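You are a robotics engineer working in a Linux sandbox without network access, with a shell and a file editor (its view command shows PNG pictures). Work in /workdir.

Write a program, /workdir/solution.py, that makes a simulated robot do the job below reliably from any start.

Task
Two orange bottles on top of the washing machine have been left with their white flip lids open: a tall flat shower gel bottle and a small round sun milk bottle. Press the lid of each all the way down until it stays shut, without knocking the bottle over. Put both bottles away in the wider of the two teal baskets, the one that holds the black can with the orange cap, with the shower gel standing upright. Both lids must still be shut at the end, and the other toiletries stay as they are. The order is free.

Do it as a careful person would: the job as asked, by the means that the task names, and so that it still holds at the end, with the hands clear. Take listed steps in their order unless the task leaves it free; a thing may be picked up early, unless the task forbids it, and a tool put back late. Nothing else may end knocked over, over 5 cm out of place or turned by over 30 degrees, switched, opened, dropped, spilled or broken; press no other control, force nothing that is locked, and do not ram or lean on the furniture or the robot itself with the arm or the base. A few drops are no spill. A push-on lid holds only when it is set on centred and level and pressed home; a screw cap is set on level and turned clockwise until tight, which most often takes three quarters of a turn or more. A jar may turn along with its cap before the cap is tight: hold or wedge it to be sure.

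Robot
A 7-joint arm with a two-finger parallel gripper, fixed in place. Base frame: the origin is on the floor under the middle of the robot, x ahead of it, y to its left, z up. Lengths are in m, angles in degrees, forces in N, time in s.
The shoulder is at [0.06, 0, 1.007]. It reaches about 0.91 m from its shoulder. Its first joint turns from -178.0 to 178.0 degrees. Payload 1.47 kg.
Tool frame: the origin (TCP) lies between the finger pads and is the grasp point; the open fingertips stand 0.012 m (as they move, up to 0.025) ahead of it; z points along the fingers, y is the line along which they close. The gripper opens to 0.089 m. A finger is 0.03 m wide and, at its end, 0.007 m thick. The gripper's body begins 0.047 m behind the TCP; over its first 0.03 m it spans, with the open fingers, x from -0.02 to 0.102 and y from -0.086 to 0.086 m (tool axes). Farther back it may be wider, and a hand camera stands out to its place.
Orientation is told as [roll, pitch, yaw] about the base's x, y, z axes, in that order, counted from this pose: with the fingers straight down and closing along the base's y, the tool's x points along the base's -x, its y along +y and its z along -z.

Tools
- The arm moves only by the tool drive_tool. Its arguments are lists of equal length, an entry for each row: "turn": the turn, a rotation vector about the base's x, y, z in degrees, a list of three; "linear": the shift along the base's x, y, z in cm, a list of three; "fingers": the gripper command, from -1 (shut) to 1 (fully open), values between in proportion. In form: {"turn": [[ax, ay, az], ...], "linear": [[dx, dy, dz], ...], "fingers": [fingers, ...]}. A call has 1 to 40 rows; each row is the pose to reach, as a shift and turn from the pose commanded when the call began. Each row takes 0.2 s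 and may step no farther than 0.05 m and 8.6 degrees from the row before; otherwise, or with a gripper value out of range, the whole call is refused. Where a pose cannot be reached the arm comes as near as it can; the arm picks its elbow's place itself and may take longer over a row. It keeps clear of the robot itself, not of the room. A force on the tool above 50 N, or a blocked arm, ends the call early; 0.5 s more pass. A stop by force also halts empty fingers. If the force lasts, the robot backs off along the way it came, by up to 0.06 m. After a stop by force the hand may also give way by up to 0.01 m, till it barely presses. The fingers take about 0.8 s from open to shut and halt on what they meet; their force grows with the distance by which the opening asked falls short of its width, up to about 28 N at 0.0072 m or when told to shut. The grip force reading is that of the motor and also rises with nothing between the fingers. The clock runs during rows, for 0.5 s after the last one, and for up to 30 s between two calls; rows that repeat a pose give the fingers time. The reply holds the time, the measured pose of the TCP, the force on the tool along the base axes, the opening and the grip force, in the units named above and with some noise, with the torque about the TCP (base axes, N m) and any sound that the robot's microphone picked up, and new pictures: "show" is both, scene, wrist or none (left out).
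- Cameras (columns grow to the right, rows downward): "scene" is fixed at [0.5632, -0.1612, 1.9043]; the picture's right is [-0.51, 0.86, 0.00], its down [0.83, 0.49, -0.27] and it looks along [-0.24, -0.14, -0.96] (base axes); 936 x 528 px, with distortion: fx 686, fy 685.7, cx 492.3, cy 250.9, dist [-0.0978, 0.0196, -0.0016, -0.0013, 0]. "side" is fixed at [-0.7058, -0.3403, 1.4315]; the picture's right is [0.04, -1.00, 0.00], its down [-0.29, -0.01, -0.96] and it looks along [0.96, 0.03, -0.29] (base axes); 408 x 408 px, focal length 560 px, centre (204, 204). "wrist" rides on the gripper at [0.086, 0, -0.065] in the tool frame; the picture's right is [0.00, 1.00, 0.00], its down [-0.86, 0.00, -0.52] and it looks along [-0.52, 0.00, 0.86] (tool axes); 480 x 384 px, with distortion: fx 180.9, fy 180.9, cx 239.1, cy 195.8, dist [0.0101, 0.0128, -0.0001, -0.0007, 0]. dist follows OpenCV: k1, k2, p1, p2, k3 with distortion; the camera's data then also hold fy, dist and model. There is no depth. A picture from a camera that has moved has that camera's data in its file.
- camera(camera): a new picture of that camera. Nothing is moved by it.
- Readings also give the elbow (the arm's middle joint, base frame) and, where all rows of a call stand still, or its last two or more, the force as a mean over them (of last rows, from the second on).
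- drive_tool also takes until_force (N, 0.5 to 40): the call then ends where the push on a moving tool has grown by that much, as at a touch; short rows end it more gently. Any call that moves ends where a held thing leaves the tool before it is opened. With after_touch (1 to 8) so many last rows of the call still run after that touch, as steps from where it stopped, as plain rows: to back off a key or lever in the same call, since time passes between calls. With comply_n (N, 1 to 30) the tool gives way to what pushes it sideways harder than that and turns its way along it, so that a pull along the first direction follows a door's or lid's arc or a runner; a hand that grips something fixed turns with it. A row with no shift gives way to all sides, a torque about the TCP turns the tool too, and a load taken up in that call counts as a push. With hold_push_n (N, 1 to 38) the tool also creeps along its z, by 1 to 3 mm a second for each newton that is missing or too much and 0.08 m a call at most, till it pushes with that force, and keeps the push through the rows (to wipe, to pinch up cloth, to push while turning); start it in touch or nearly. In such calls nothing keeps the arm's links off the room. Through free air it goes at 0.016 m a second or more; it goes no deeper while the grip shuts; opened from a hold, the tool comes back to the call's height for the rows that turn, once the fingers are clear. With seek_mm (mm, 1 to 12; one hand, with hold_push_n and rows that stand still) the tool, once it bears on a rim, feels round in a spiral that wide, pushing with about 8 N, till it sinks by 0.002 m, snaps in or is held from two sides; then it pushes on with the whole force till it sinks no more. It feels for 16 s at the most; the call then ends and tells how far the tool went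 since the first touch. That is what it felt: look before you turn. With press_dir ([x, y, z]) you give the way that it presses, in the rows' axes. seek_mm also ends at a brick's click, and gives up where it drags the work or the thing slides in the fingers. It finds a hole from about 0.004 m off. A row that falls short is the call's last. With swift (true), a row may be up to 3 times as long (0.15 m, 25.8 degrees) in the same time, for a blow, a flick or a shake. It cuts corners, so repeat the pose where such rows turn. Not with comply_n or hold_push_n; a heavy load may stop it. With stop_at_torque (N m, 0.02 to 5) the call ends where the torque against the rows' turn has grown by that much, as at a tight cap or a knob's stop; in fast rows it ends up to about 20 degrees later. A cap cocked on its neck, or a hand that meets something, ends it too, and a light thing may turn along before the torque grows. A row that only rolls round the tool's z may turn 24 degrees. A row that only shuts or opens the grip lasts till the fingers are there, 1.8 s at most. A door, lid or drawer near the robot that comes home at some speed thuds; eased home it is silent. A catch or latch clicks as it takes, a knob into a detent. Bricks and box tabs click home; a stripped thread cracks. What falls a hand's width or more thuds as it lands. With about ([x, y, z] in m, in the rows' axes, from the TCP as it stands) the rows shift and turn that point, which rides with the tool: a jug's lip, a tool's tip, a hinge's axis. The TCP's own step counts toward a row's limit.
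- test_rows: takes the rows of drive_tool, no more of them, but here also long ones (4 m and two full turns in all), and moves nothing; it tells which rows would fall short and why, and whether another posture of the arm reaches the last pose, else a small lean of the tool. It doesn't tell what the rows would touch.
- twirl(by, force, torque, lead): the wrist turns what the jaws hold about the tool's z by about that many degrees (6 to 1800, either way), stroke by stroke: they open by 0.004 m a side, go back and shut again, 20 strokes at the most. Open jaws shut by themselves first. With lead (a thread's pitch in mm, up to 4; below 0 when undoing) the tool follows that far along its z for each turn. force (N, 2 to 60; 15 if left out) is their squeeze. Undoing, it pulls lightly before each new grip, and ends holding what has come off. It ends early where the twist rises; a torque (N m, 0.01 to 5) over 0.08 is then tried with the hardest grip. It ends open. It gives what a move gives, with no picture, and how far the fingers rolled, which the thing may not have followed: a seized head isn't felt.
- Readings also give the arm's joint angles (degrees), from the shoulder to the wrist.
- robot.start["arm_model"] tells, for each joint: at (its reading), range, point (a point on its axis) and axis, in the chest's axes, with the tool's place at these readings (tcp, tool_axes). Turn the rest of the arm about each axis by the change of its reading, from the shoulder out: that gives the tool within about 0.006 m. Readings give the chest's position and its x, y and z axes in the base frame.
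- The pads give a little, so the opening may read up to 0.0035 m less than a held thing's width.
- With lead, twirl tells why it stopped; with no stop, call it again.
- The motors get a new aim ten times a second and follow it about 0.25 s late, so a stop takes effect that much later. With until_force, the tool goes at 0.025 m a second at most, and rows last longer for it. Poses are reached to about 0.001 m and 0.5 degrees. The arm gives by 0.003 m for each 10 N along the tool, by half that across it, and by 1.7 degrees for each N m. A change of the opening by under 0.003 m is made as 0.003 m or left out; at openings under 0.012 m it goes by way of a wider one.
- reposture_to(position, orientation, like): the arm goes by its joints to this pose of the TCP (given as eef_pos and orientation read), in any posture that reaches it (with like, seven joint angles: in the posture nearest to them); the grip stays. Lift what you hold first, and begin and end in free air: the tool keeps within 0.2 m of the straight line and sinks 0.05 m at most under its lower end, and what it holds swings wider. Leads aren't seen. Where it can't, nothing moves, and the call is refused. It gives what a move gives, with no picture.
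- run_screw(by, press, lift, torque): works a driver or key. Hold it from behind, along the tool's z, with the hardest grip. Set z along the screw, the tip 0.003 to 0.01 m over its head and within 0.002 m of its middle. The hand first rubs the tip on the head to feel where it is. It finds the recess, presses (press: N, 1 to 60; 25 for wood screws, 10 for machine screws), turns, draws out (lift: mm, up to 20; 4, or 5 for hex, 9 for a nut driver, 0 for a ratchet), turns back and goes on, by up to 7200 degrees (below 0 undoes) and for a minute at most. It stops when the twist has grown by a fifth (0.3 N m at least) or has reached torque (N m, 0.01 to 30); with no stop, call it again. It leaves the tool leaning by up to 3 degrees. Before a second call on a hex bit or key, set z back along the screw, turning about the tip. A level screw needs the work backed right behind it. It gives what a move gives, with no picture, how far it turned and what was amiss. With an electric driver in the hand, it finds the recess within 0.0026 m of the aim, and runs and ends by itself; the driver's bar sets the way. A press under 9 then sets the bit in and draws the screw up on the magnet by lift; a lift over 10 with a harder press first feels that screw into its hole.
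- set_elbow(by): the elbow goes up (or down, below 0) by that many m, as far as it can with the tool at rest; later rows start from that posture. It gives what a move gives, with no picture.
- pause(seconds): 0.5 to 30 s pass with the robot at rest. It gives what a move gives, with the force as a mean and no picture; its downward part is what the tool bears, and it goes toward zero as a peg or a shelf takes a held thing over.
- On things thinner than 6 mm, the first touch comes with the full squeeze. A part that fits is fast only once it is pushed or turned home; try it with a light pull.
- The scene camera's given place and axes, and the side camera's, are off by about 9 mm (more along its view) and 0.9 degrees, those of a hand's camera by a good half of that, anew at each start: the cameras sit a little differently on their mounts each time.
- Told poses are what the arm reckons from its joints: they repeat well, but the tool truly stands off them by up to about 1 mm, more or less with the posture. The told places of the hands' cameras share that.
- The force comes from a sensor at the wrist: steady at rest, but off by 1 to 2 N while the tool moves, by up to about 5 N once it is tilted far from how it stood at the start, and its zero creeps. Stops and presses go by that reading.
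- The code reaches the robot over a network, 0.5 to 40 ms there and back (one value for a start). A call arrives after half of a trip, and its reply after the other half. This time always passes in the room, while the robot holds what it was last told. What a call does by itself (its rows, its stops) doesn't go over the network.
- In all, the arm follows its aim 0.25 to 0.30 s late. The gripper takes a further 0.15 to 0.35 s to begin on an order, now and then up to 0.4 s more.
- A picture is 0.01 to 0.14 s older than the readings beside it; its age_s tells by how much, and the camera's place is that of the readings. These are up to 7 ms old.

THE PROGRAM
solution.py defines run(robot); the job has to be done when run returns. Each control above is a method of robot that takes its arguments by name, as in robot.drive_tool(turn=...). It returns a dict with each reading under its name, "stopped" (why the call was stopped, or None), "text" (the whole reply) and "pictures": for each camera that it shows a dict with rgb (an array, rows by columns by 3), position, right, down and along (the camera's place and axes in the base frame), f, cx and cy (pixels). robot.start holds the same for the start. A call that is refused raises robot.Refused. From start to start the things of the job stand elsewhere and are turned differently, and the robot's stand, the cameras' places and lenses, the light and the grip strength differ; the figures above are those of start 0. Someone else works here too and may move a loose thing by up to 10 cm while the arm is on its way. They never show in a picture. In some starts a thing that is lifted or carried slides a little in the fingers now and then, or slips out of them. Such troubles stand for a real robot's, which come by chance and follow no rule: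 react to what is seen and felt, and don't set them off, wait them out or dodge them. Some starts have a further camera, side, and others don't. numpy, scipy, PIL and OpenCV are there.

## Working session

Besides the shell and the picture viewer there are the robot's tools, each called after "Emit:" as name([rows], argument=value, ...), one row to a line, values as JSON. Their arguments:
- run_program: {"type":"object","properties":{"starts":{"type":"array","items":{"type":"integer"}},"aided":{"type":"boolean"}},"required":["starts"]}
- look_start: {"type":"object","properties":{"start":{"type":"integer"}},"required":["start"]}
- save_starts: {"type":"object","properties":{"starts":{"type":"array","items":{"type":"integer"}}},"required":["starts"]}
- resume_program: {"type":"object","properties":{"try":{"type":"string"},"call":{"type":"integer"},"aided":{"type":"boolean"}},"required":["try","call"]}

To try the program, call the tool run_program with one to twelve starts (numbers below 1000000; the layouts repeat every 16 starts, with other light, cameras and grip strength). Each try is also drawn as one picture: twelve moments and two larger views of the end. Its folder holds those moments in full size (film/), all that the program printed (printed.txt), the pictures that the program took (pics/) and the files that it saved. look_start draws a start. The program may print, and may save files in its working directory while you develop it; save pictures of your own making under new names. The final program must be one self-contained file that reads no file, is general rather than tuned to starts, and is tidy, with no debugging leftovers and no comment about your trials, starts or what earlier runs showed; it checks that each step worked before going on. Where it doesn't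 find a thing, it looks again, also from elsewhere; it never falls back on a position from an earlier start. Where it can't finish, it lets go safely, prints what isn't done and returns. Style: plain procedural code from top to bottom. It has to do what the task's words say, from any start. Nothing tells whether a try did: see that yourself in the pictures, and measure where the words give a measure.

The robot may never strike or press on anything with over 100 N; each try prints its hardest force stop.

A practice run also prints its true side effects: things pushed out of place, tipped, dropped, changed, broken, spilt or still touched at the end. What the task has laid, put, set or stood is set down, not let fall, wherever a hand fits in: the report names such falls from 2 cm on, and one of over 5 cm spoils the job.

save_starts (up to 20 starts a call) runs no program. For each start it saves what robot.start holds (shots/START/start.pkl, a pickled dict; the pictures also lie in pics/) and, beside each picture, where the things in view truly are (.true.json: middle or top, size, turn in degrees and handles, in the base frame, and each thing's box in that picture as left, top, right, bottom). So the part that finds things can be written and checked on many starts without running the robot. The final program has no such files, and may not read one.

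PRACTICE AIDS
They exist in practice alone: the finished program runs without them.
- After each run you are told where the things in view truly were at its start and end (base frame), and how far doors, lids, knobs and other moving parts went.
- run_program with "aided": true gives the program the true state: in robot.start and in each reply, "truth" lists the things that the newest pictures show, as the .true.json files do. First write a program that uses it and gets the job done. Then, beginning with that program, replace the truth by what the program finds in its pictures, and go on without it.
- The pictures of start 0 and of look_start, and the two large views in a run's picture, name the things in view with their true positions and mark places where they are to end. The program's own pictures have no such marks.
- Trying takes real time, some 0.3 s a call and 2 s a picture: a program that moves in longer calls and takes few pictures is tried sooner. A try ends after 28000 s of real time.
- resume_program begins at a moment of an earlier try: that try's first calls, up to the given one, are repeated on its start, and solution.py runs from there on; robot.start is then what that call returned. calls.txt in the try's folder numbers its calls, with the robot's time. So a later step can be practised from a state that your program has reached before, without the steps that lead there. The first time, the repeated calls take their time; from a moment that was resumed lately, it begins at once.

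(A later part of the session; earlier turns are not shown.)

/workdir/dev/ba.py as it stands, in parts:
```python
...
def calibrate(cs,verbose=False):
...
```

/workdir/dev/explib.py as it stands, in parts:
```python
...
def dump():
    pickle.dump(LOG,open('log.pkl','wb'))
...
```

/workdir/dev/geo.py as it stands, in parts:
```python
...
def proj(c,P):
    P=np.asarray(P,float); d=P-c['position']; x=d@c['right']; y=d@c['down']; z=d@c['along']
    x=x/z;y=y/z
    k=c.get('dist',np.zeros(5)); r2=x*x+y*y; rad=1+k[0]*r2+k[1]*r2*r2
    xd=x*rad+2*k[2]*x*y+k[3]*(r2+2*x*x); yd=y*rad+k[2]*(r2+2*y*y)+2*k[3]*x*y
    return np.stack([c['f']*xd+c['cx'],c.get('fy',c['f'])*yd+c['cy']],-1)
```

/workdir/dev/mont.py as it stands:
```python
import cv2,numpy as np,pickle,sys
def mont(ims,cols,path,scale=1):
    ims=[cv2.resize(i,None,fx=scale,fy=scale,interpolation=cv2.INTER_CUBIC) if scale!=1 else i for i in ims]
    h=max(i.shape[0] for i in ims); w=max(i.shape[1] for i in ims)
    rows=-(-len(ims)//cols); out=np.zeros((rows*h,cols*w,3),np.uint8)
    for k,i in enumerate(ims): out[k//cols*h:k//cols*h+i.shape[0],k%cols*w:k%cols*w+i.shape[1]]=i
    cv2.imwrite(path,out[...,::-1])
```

View /workdir/start0/pics/000_scene.png

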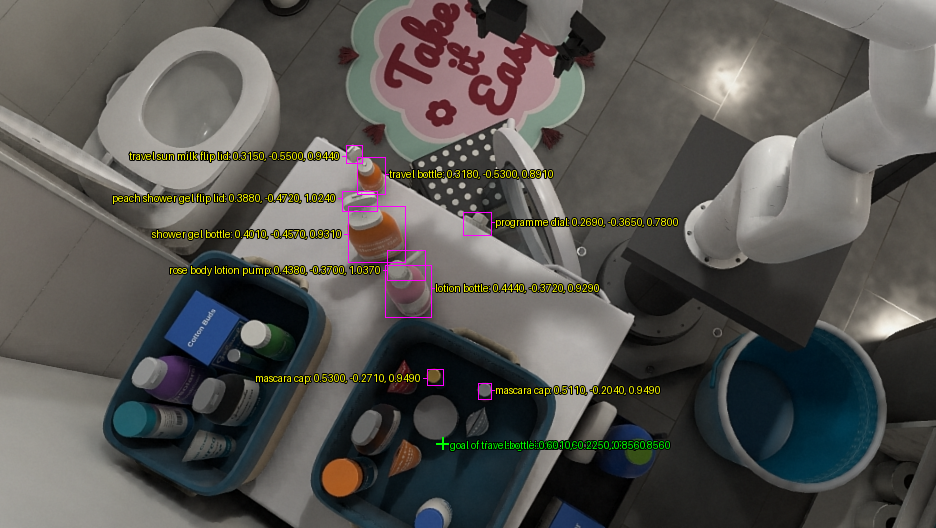

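```bash
cd /workdir/dev; cat > v1.py <<'E'
import pickle,sys
from mont import mont
L=pickle.load(open(f'../runs/008_start{sys.argv[1]}/log.pkl','rb'))
print([l['tag'] for l in L])
W=[l['pic']['rgb'] for l in L if l['tag'] in sys.argv[2].split(',')]
mont(W,4,'/tmp/a.png')
E
python v1.py 0 gel_orbit,gel_pre,small_orbit
```

```text
['start', 'gel_orbit', 'gel_orbit', 'gel_orbit', 'gel_orbit', 'gel_orbit', 'gel_orbit', 'gel_orbit', 'gel_pre', 'gel_around', 'gel_swung', 'gel_half', 'gel_nearly', 'gel_shut', 'gel_basket', 'gel_basket', 'gel_basket', 'gel_basket', 'gel_basket', 'gel_pregrasp', 'gel_gripped', 'gel_lift', 'gel_up', 'gel_over', 'gel_in', 'gel_down', 'gel_placed', 'small_orbit', 'small_orbit', 'small_orbit', 'small_orbit', 'small_pre', 'small_around', 'small_swung', 'small_half', 'small_nearly', 'small_shut', 'small_basket', 'small_basket', 'small_pregrasp', 'small_gripped', 'small_lift', 'small_up', 'small_over', 'small_in', 'small_down', 'small_placed', 'end']
```

View /tmp/a.png

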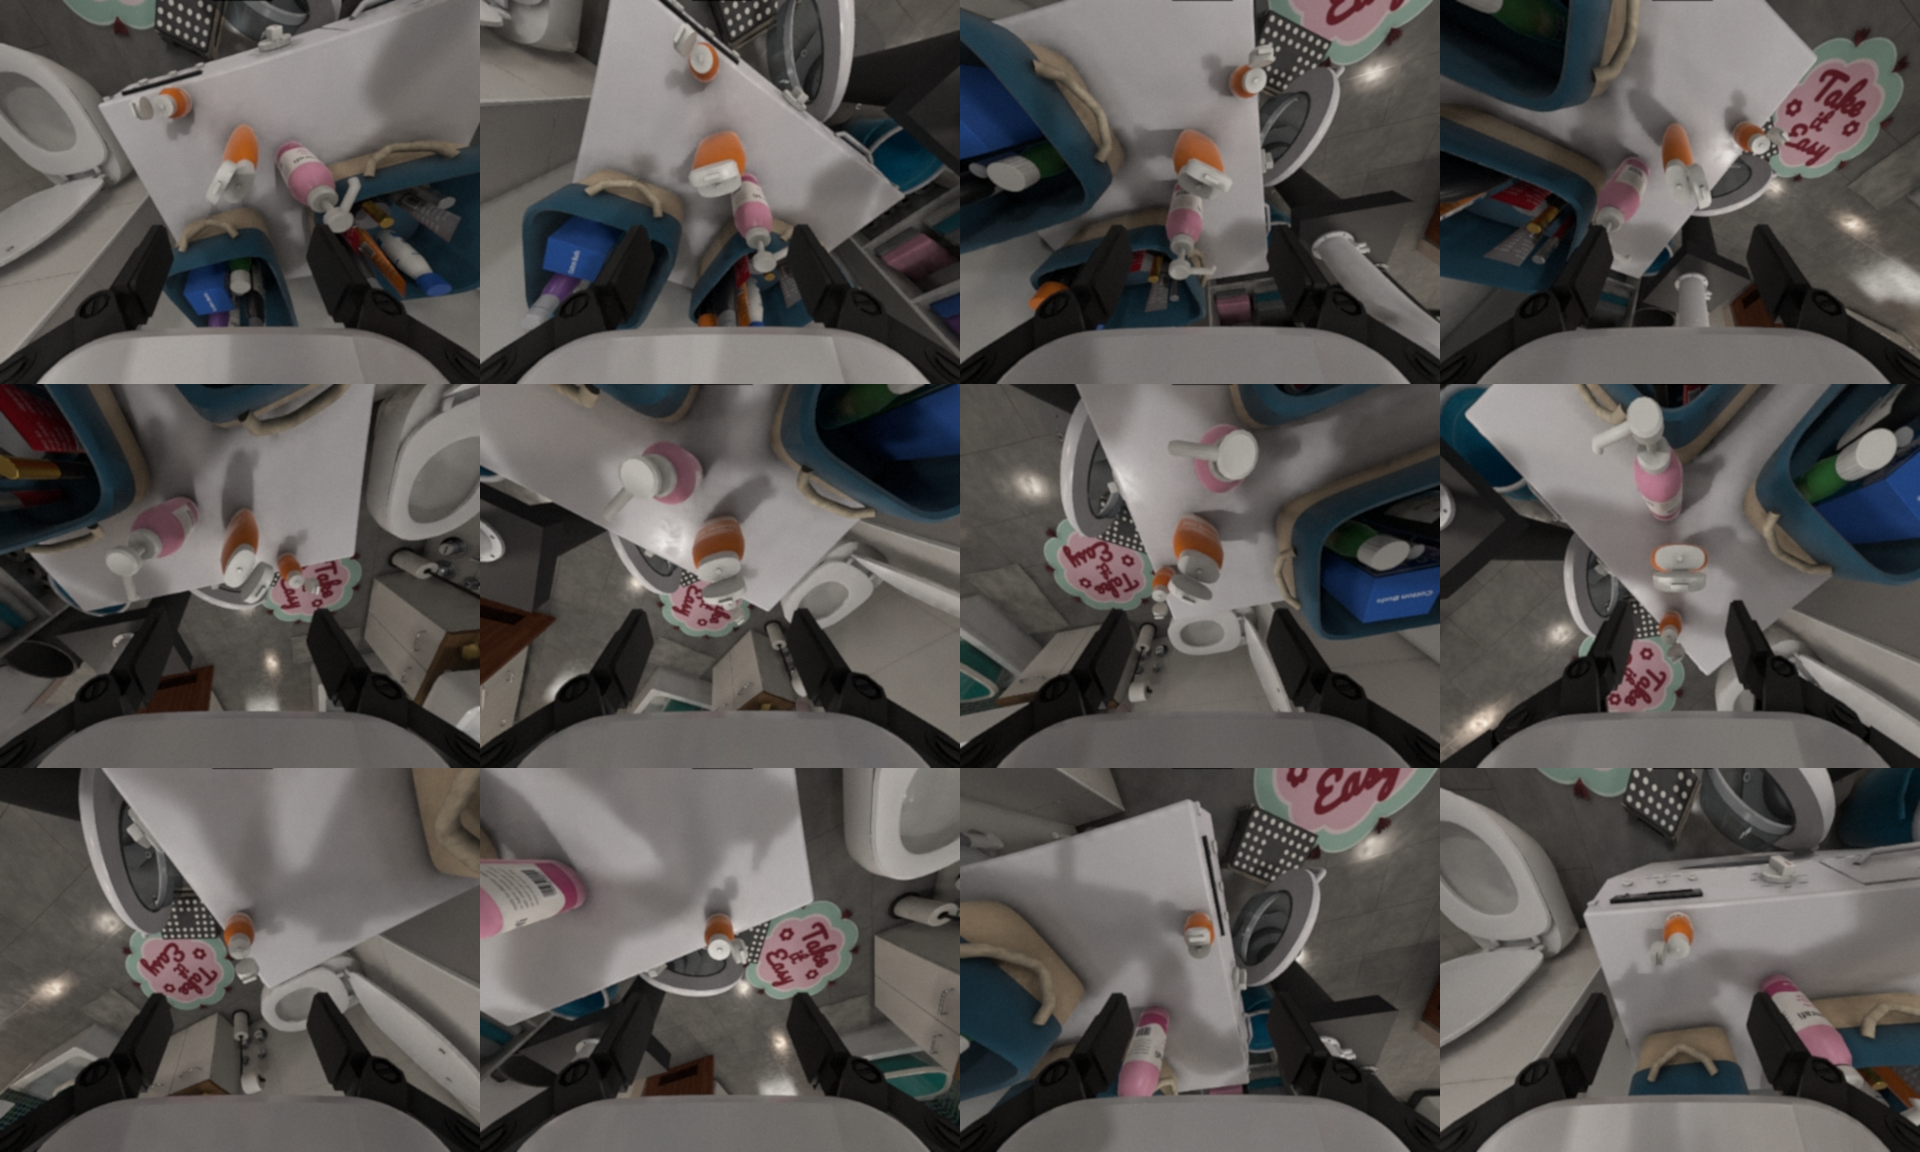

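```bash
cd /workdir/dev; python v1.py 0 gel_basket,gel_pregrasp,gel_gripped,gel_over,gel_placed,small_basket,small_placed >/dev/null; cat ../runs/008_start8/out.txt; cat ../runs/008_start5/out.txt
```

```text
gel psi0 -25
grip 0.0444
   SHORT [ 0.    -0.     0.004 -0.074 -0.123 -0.021] [-59.0, 3.3, -5.0, 103.9, 25.6, 69.8, 92.8]
swung [-1.5, 1.8, 8.4] 50.9 0
   SHORT [-0.     0.    -0.004  0.088  0.231  0.121] [-59.9, 2.5, -6.3, 99.6, 24.6, 75.6, 93.0]
shift [0. 0. 0.] 51.0
nearly 8.7 [0. 0. 0.]
   t 47.1 stopped: stopped in row 1: the force on the tool changed by as much as was aske [] [0.3571, -0.4247, 1.0519] [-0.3, 0.2, 0.6] 0.0
press [-2.8, 3.2, 21.5] True
   t 57.6 stopped: stopped in row 2: the force on the tool changed by as much as was aske [] [0.3568, -0.4247, 1.049] [-0.2, 0.3, 0.7] 0.0
touch before/after 14.7 11.8
shut -0.0 [0. 0. 0.]
grasp 0.0307
_gripped 87.7 in hand [ 0.001 -0.001  0.072] tilt 0 lean [-0. -0.] w 0.0307 [-0.4, -0.1, 0.3] [0.36, -0.424, 0.931]
_lift 89.0 in hand [ 0.001 -0.001  0.072] tilt 0 lean [-0. -0.] w 0.0307 [-0.4, 0.0, -2.4] [0.36, -0.425, 0.952]
   t 91.1 stopped: stopped in row 6: the held thing left the tool; the commanded pose is  ['heard: thud'] [0.3583, -0.4229, 1.2156] [-0.3, 0.2, 0.2] 0.0
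_up 91.1 in hand [0.007 0.214 0.561] tilt 139 lean [-0. -0.] w 0.0 [-0.3, 0.2, 0.2] [0.156, -0.488, 0.654]
   t 97.0 stopped:  ['heard: thud, thud'] [0.3189, -0.5774, 1.1059] [-0.7, -0.1, 0.0] 0.0888
small psi0 5
grip 0.0236
swung [0.3, -1.7, 5.2] 49.5 1
shift [ 0.002 -0.003  0.   ] 49.5
nearly 12.5 [0. 0. 0.]
   t 135.2 stopped: stopped in row 1: the force on the tool changed by as much as was aske [] [0.3184, -0.5874, 0.9718] [-0.5, 0.2, 0.6] 0.0
press [-2.0, 6.8, 35.6] True
   t 151.6 stopped: stopped in row 2: the force on the tool changed by as much as was aske [] [0.3185, -0.5869, 0.9688] [-0.5, -0.3, 0.9] 0.0
touch before/after 14.6 11.6
shut -0.0 [ 0.    -0.002  0.   ]
grasp 0.0236
_gripped 171.6 in hand [-0.    -0.     0.052] tilt 0 lean [ 0. -0.] w 0.0236 [-0.3, 0.0, 0.1] [0.319, -0.591, 0.891]
_lift 172.7 in hand [ 0.    -0.001  0.052] tilt 1 lean [ 0. -0.] w 0.0236 [-0.5, 0.2, -0.8] [0.32, -0.591, 0.911]
_up 174.7 in hand [-0.    -0.     0.052] tilt 10 lean [-9. -4.] w 0.0236 [-0.5, -0.1, -0.7] [0.316, -0.584, 1.102]
_over 178.7 in hand [-0.001  0.001  0.052] tilt 0 lean [-0.  0.] w 0.0236 [-0.5, 0.0, -0.7] [0.489, -0.101, 1.103]
_in 181.1 in hand [-0.001  0.001  0.052] tilt 0 lean [-0.  0.] w 0.0236 [-0.5, 0.1, -0.7] [0.489, -0.102, 0.916]
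   t 182.9 stopped: stopped in row 2: the force on the tool changed by as much as was aske [] [0.4891, -0.1018, 0.9496] [-0.4, 0.4, 0.5] 0.0232
_down 182.9 in hand [-0.001  0.001  0.053] tilt 0 lean [ 0. -0.] w 0.0232 [-0.4, 0.4, 0.5] [0.49, -0.101, 0.897]
gel psi0 -5
grip 0.0445
   SHORT [ 0.001  0.     0.004 -0.413 -0.09  -0.237] [-139.3, 48.4, 110.2, 122.8, -90.1, 79.8, -88.4]
swung [1.6, 0.1, 6.2] 50.7 0
   SHORT [-0.     0.001 -0.004  0.635  0.301 -0.059] [-141.1, 47.5, 116.4, 123.1, -85.3, 83.6, -89.3]
shift [0. 0. 0.] 50.7
nearly 12.7 [0. 0. 0.]
   t 39.1 stopped: stopped in row 1: the force on the tool changed by as much as was aske [] [0.3201, -0.4756, 1.0532] [0.2, -0.3, 0.1] 0.0
press [-1.3, 1.8, 13.9] True
   t 47.0 stopped: stopped in row 2: the force on the tool changed by as much as was aske [] [0.3208, -0.4765, 1.0495] [0.4, -0.2, 0.8] 0.0
touch before/after 16.0 12.3
shut -0.0 [0. 0. 0.]
grasp 0.0307
_gripped 81.8 in hand [-0.001 -0.     0.073] tilt 0 lean [-0. -0.] w 0.0307 [0.2, -0.3, 0.5] [0.32, -0.478, 0.931]
_lift 82.9 in hand [-0.001  0.     0.072] tilt 0 lean [ 0. -0.] w 0.0307 [0.6, 0.1, -2.1] [0.319, -0.477, 0.951]
_up 84.8 in hand [-0.    -0.     0.073] tilt 3 lean [-3. -2.] w 0.0307 [0.6, -0.7, -2.2] [0.317, -0.474, 1.143]
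_over 88.0 in hand [-0.001 -0.001  0.079] tilt 2 lean [-1. -2.] w 0.0283 [0.4, -0.3, -1.9] [0.571, -0.146, 1.136]
_in 90.3 in hand [-0.001 -0.003  0.082] tilt 3 lean [-0.  0.] w 0.0265 [0.3, -0.8, -2.2] [0.573, -0.147, 0.948]
   t 91.7 stopped: stopped in row 1: the force on the tool changed by as much as was aske [] [0.5748, -0.1491, 1.0201] [0.0, -0.3, -2.3] 0.0265
_down 91.7 in hand [-0.001 -0.003  0.082] tilt 3 lean [-0.  0.] w 0.0265 [0.0, -0.3, -2.3] [0.573, -0.147, 0.938]
small psi0 -55
grip 0.0237
swung [-0.3, -1.3, 5.2] 49.6 1
shift [ 0.    -0.001  0.   ] 49.6
nearly 11.3 [0. 0. 0.]
   t 135.7 stopped: stopped in row 1: the force on the tool changed by as much as was aske [] [0.4115, -0.608, 0.972] [1.3, -0.6, 0.6] 0.0
press [-3.0, 1.3, 40.1] False
   t 151.4 stopped: stopped in row 1: the force on the tool changed by as much as was aske [] [0.4123, -0.6074, 0.9719] [0.6, 0.4, 1.3] 0.0
touch before/after 14.8 14.7
shut 8.6 [0. 0. 0.]
grasp 0.0237
   MOVED shower gel bottle small_gripped 172.3 [ 0.086 -0.351  0.   ] -176.0 -173.0 0
_gripped 172.3 in hand [-0.003  0.001  0.052] tilt 1 lean [-3. -2.] w 0.0237 [1.0, 0.3, 2.7] [0.41, -0.606, 0.891]
   MOVED shower gel bottle small_lift 173.3 [-0.086  0.351  0.   ] -173.0 -176.0 0
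   MOVED shower gel bottle small_lift 173.3 [ 0.086 -0.351  0.   ] -176.0 -173.0 0
_lift 173.3 in hand [-0.002 -0.     0.052] tilt 1 lean [-3. -2.] w 0.0237 [0.3, -0.3, -0.4] [0.411, -0.606, 0.91]
   MOVED shower gel bottle small_up 175.2 [-0.086  0.351  0.   ] -173.0 -176.0 0
   MOVED shower gel bottle small_up 175.2 [ 0.086 -0.351  0.   ] -176.0 -173.0 0
_up 175.2 in hand [-0.003  0.     0.052] tilt 15 lean [-16.  -9.] w 0.0237 [1.2, 0.2, -0.9] [0.406, -0.598, 1.1]
   t 176.4 stopped: stopped in row 4: the held thing left the tool; the commanded pose is  ['heard: thud'] [0.4158, -0.5044, 1.1499] [0.5, -0.5, -0.1] 0.0
   MOVED shower gel bottle small_over 176.4 [-0.086  0.351  0.   ] -173.0 -176.0 0
_over 176.4 in hand [0.062 0.045 0.304] tilt 97 lean [-13.  -7.] w 0.0 [0.5, -0.5, -0.1] [0.42, -0.641, 0.868]
```

View /tmp/a.png

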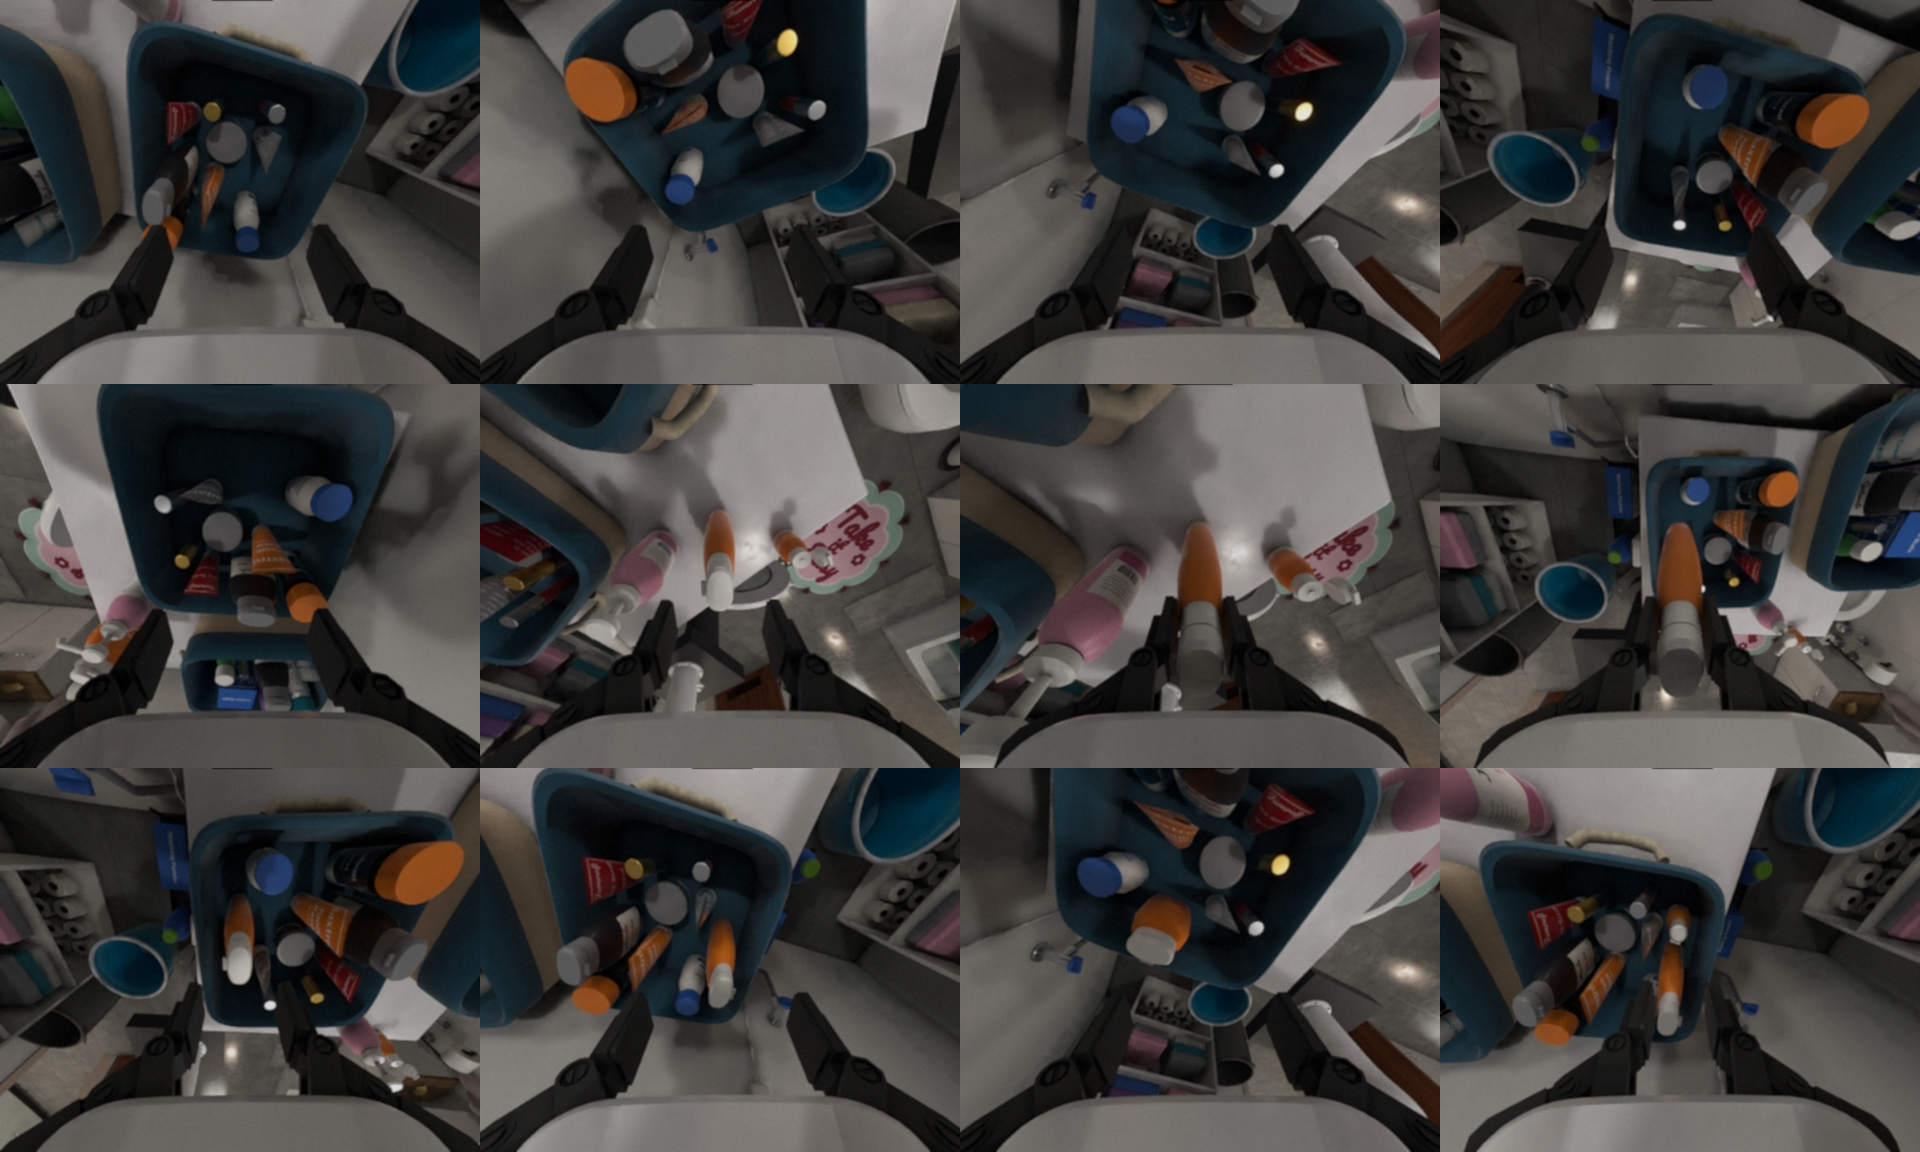

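```bash
cd /workdir/dev; cat > data.py <<'E'
import pickle,os,numpy as np
STARTS=[0,1,2,3,4,5,6,7,8,9,10,11,12]
def load(s):
    L=pickle.load(open(f'../runs/{"006" if s==1 else "008"}_start{s}/log.pkl','rb')); return L
def thing(L,i,name):
    # newest truth up to entry i
    for l in L[i::-1]:
        for t in l['truth'] or []:
            if t['name']==name:
                if name=='shower gel bottle' and abs(t['size'][0]-0.072)>0.003: continue
                return t
E
cat > c1.py <<'E'
from data import *; from ba import *
L=load(0)
for t in L[0]['truth']+L[14]['truth']: print({k:v for k,v in t.items() if k!='box'})
M={}
for s in STARTS:
    L=load(s)
    W=[l['pic'] for l in L if l['cam']=='wrist' and l['tag'] in('gel_orbit','gel_pre','gel_basket','gel_half','gel_shut','small_orbit','small_basket')]
    print(s,len(W),end=' '); M[s]=calibrate(W,True)
pickle.dump(M,open('M.pkl','wb'))
E
python c1.py
```

```text
{'name': 'peach shower gel flip lid', 'centre': [0.388, -0.472, 1.024], 'handles': [[0.386, -0.474, 1.037]], 'moves': 'turns', 'axis': [0.75, -0.66, 0.0], 'pivot': [0.393, -0.466, 1.013], 'now': 100.0, 'shut_open': [0.0, 150.0]}
{'name': 'travel sun milk flip lid', 'centre': [0.315, -0.55, 0.944], 'handles': [[0.314, -0.552, 0.957]], 'moves': 'turns', 'axis': [0.99, -0.16, 0.0], 'pivot': [0.316, -0.542, 0.933], 'now': 100.0, 'shut_open': [0.0, 150.0]}
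{'name': 'shower gel bottle', 'centre': [0.401, -0.457, 0.931], 'size': [0.072, 0.037, 0.162], 'yaw': 139.0, 'tilt': 0, 'foot_top_z': [0.85, 1.012]}
{'name': 'big teal basket', 'top': [0.601, -0.225, 0.856], 'size': [0.226, 0.206], 'yaw': -176.0}
{'name': 'travel bottle', 'centre': [0.318, -0.53, 0.891], 'size': [0.038, 0.038, 0.082], 'yaw': 171.0, 'tilt': 0, 'foot_top_z': [0.85, 0.932]}
{'name': 'rose body lotion pump', 'centre': [0.438, -0.37, 1.037], 'handles': [[0.444, -0.372, 1.045]], 'moves': 'slides', 'axis': [0.0, 0.0, -1.0], 'now': -0.0, 'shut_open': [0.0, 0.012]}
{'name': 'lotion bottle', 'centre': [0.444, -0.372, 0.929], 'size': [0.054, 0.054, 0.159], 'yaw': -110.0, 'tilt': 0, 'foot_top_z': [0.85, 1.009]}
{'name': 'programme dial', 'centre': [0.269, -0.365, 0.78], 'handles': [[0.262, -0.365, 0.782]], 'moves': 'turns', 'axis': [0.97, 0.0, -0.22], 'pivot': [0.28, -0.365, 0.778], 'now': 0.0, 'shut_open': [0.0, 315.0]}
{'name': 'mascara cap', 'centre': [0.53, -0.271, 0.949], 'size': [0.018, 0.018, 0.044], 'yaw': -175.0, 'tilt': 0, 'foot_top_z': [0.926, 0.971]}
{'name': 'mascara cap', 'centre': [0.511, -0.204, 0.949], 'size': [0.018, 0.018, 0.044], 'yaw': -177.0, 'tilt': 0, 'foot_top_z': [0.926, 0.971]}
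{'name': 'peach shower gel flip lid', 'centre': [0.4, -0.459, 1.019], 'handles': [[0.409, -0.449, 1.019]], 'moves': 'turns', 'axis': [0.75, -0.66, 0.0], 'pivot': [0.392, -0.468, 1.013], 'now': -0.0, 'shut_open': [0.0, 150.0]}
{'name': 'travel sun milk flip lid', 'centre': [0.315, -0.55, 0.944], 'handles': [[0.314, -0.552, 0.957]], 'moves': 'turns', 'axis': [0.99, -0.16, 0.0], 'pivot': [0.316, -0.542, 0.933], 'now': 100.0, 'shut_open': [0.0, 150.0]}
{'name': 'shower gel bottle', 'centre': [0.4, -0.459, 0.931], 'size': [0.072, 0.037, 0.162], 'yaw': 139.0, 'tilt': 0, 'foot_top_z': [0.85, 1.012]}
{'name': 'big teal basket', 'top': [0.601, -0.225, 0.856], 'size': [0.226, 0.206], 'yaw': -176.0}
{'name': 'travel bottle', 'centre': [0.318, -0.53, 0.891], 'size': [0.038, 0.038, 0.082], 'yaw': 171.0, 'tilt': 0, 'foot_top_z': [0.85, 0.932]}
{'name': 'cedar shower gel flip lid', 'centre': [0.629, -0.301, 1.025], 'handles': [[0.628, -0.288, 1.025]], 'moves': 'turns', 'axis': [1.0, 0.02, 0.0], 'pivot': [0.629, -0.313, 1.019], 'now': -0.0, 'shut_open': [0.0, 150.0]}
{'name': 'mascara cap', 'centre': [0.53, -0.271, 0.949], 'size': [0.018, 0.018, 0.044], 'yaw': -175.0, 'tilt': 0, 'foot_top_z': [0.926, 0.971]}
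{'name': 'mascara cap', 'centre': [0.511, -0.204, 0.949], 'size': [0.018, 0.018, 0.044], 'yaw': -177.0, 'tilt': 0, 'foot_top_z': [0.926, 0.971]}
{'name': 'deodorant can cap', 'centre': [0.697, -0.298, 0.992], 'size': [0.045, 0.045, 0.027], 'yaw': 160.0, 'tilt': 0, 'foot_top_z': [0.979, 1.006]}
{'name': 'toner bottle cap', 'centre': [0.689, -0.177, 0.975], 'size': [0.034, 0.034, 0.022], 'yaw': 121.0, 'tilt': 0, 'foot_top_z': [0.964, 0.986]}
{'name': 'shower gel bottle', 'centre': [0.629, -0.302, 0.937], 'size': [0.072, 0.037, 0.162], 'yaw': -179.0, 'tilt': 0, 'foot_top_z': [0.856, 1.018]}
{'name': 'toothpaste tube', 'centre': [0.641, -0.252, 0.931], 'size': [0.048, 0.035, 0.15], 'yaw': -170.0, 'tilt': 0, 'foot_top_z': [0.856, 1.006]}
{'name': 'clay mask tube', 'centre': [0.553, -0.192, 0.918], 'size': [0.044, 0.032, 0.125], 'yaw': 180.0, 'tilt': 0, 'foot_top_z': [0.856, 0.981]}
{'name': 'hair wax jar lid', 'centre': [0.575, -0.246, 0.899], 'size': [0.061, 0.061, 0.014], 'yaw': 117.0, 'tilt': 0, 'foot_top_z': [0.892, 0.906]}
{'name': 'storage basket', 'centre': [0.601, -0.225, 0.912], 'size': [0.321, 0.246, 0.125], 'yaw': -176.0, 'tilt': 0, 'foot_top_z': [0.85, 0.975]}
{'name': 'rose body lotion pump', 'centre': [0.438, -0.37, 1.037], 'handles': [[0.444, -0.372, 1.045]], 'moves': 'slides', 'axis': [0.0, 0.0, -1.0], 'now': -0.0, 'shut_open': [0.0, 0.012]}
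0 21 9997 2739 0.19 [-1.2  5.6 -6.7] [0.01 0.45 0.15] tool [ 1.  -1.4  8.6]
1 14 7079 2615 0.21 [ -4.3   3.1 -11.4] [ 0.51 -0.03 -0.33] tool [-4.1 -3.5 11.3]
2 17 9043 3034 0.22 [-2.7 -1.7 16.3] [0.   0.31 0.04] tool [  6.2  -4.2 -14.8]
3 21 12281 3346 0.22 [-3.2  0.1  9.5] [-0.63 -0.37 -0.29] tool [ 3.9 -4.4 -8. ]
4 21 15186 3683 0.21 [-2.  -0.3 -5.1] [-0.04  0.04  0.04] tool [-3.1 -1.5  4.2]
5 21 14514 4725 0.16 [ 0.7  4.4 -8.7] [0.14 0.44 0.07] tool [-0.4  0.9  9.7]
6 21 12434 4003 0.18 [-5.8  2.6  3.8] [-0.22 -0.08 -0.27] tool [ 2.8 -6.6 -1.9]
7 21 13625 3939 0.17 [  2.8   1.1 -11.8] [-0.27  0.13  0.46] tool [-4.   4.3 10.6]
8 21 12963 3415 0.23 [-0.5 -1.8  0.8] [-0.59  0.27 -0.19] tool [-1.2 -0.2 -1.6]
9 14 6986 2076 0.18 [-2.   3.4 -0. ] [-0.06 -0.28  0.12] tool [ 2.2 -2.8  1.8]
10 21 15050 3657 0.25 [ 2.3 -3.7  1.2] [-0.13  0.11 -0.17] tool [-1.6  3.  -3. ]
11 21 11646 2349 0.22 [-5.5  3.1 -5.3] [-0.13 -0.57  0.66] tool [-1.1 -5.4  6.1]
12 21 11686 4080 0.19 [2.6 6.6 8.5] [-0.06 -0.08 -0.48] tool [10.2  1.7 -3.8]
```

```bash
cd /workdir/dev; cat > v2.py <<'E'
from data import *; from ba import *; from mont import mont
import sys
M=pickle.load(open('M.pkl','rb'))
ims=[]
for s in (3,10):
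    L=load(s)
    for i,l in enumerate(L):
        for k,name,h,r in(('gel','shower gel bottle',0.11,55),('small','travel bottle',0.06,40)):
            if l['tag'] in(k+'_orbit',k+'_pre',k+'_half',k+'_shut') and (k=='small' or l['tag']!='gel_orbit' or i%2):
                t=thing(L,i,name); p=proj(l['pic'],np.array(t['centre'][:2]+[0.85+h]))
                ims.append(cv2.resize(cv2.getRectSubPix(l['pic']['rgb'],(2*r,2*r),tuple(map(float,p))),(270,270),interpolation=cv2.INTER_CUBIC))
mont(ims,7,'/tmp/a.png')
E
python v2.py
```

```text
(no output)
```

View /tmp/a.png

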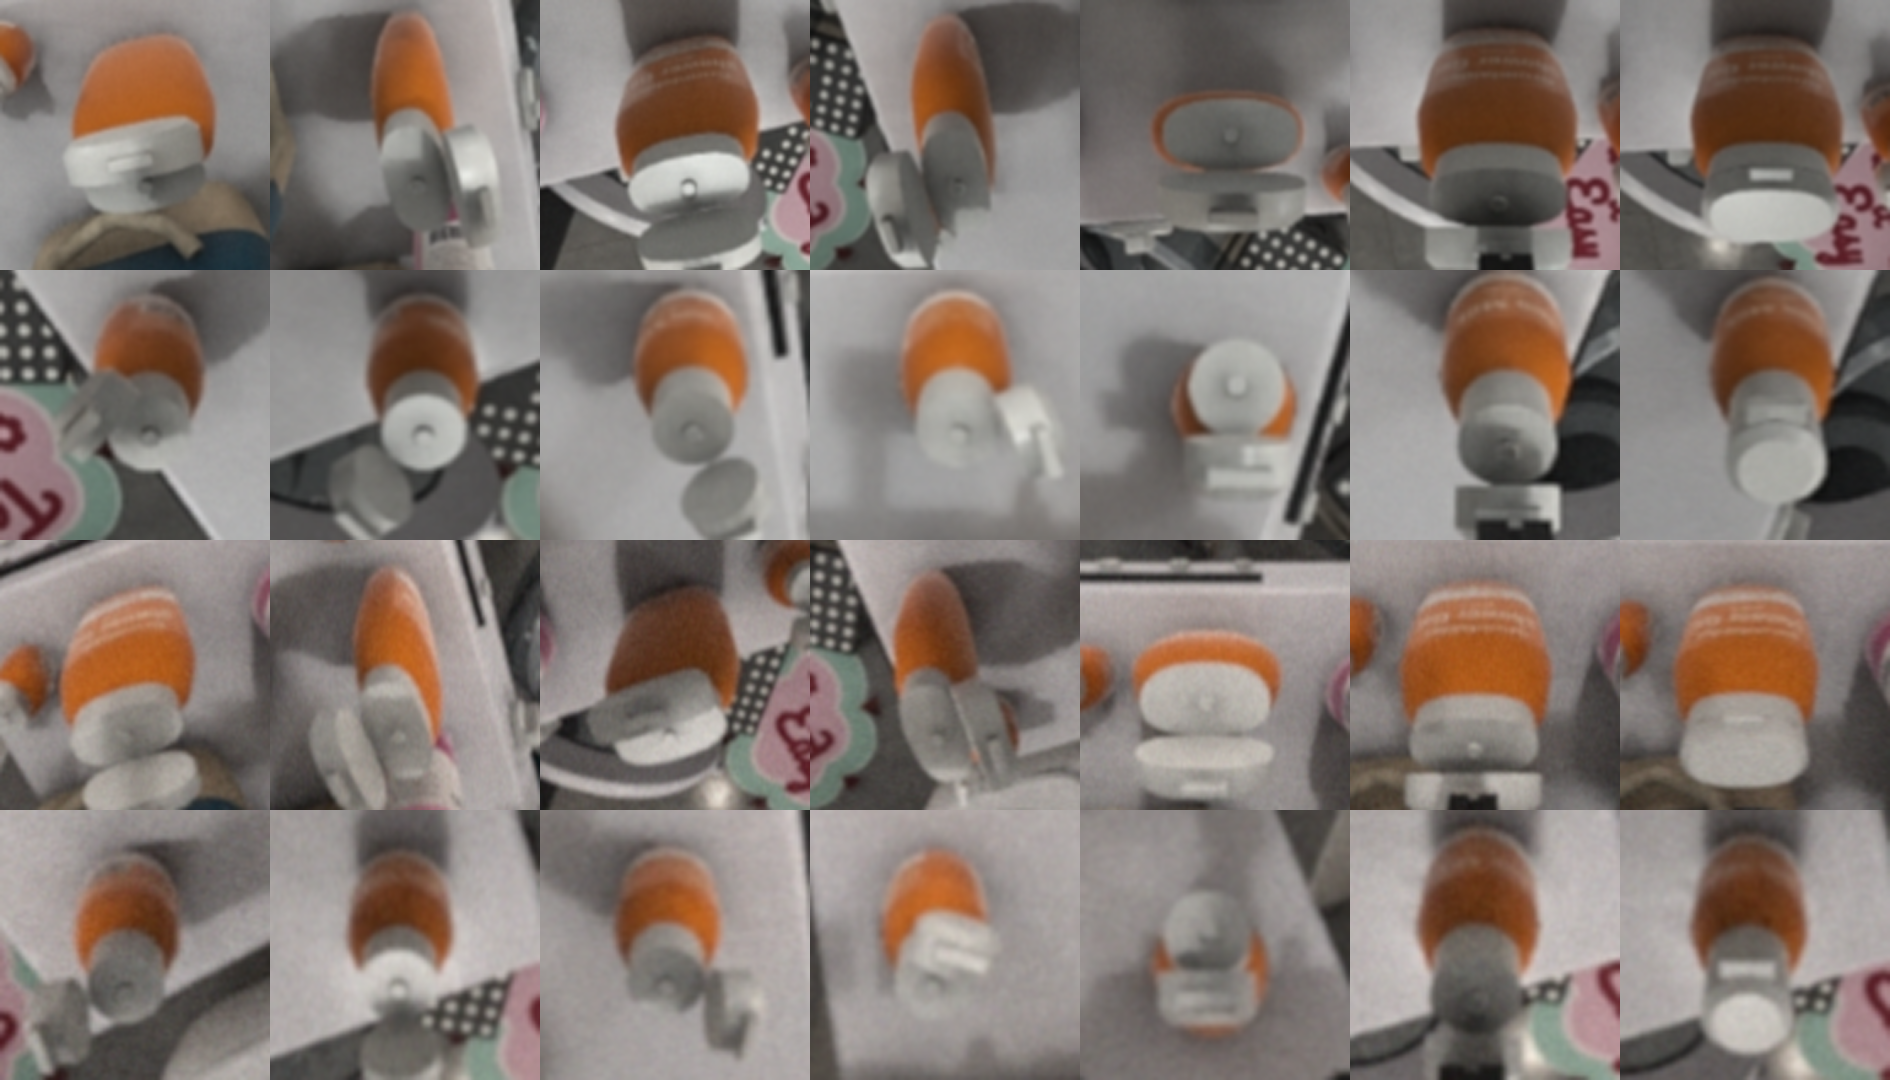

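```bash
cd /workdir/dev; cat > v3.py <<'E'
from data import *; from mont import mont
import cv2
def ramp(v,a,b): return np.clip((v-a)/(b-a),0,1)
def colours(rgb):
    f=cv2.GaussianBlur(rgb.astype(np.float32),(0,0),0.6)
    flat=f.reshape(-1,3)[::7]; grey=flat[(np.ptp(flat,axis=1)<0.25*flat.max(1))&(flat.max(1)>50)]
    cast=np.median(grey/grey.mean(1,keepdims=True),axis=0)
    r,g,b=np.moveaxis(f/cast,-1,0)
    hue=(g-b)/np.maximum(r-b,1)
    orange=ramp((r-b)/(r+b+15),0.2,0.45)*ramp(hue,0.1,0.22)*ramp(hue,0.66,0.56)
    pink=ramp((r-g)/(r+g+15),0.06,0.14)*ramp((b-g)/np.maximum(r-g,1),0.1,0.25)*ramp((r-b)/(r+b+15),0.02,0.06)
    r,g,b=np.moveaxis(cv2.GaussianBlur(f,(0,0),1.0)/cast,-1,0)
    teal=ramp((b-r)/(b+r+6),0.1,0.22)*ramp((g-r)/np.maximum(b-r,1),0.42,0.55)
    return np.dstack([orange,pink,teal]),cast
if __name__=='__main__':
  ims=[]
  for s in (0,3,7,10):
    L=load(s)
    B=[l for l in L if l['tag']=='gel_basket']
    for l in (L[1],B[2]):
        c,cast=colours(l['pic']['rgb']); print(s,cast)
        ims+=[l['pic']['rgb'],(c*255).astype(np.uint8)]
  mont(ims,4,'/tmp/a.png')
E
python v3.py
```

```text
0 [1.0364063 0.9964875 0.9676813]
0 [1.0388994 1.0002152 0.9609033]
3 [1.0137289  1.0062379  0.98019606]
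3 [1.0233594 1.0067954 0.969812 ]
7 [1.0220507  0.98754525 0.99137425]
7 [1.0225155  0.98890066 0.9888668 ]
10 [1.0393661  0.99736315 0.9641507 ]
10 [1.0413673  0.99783826 0.9603278 ]
```

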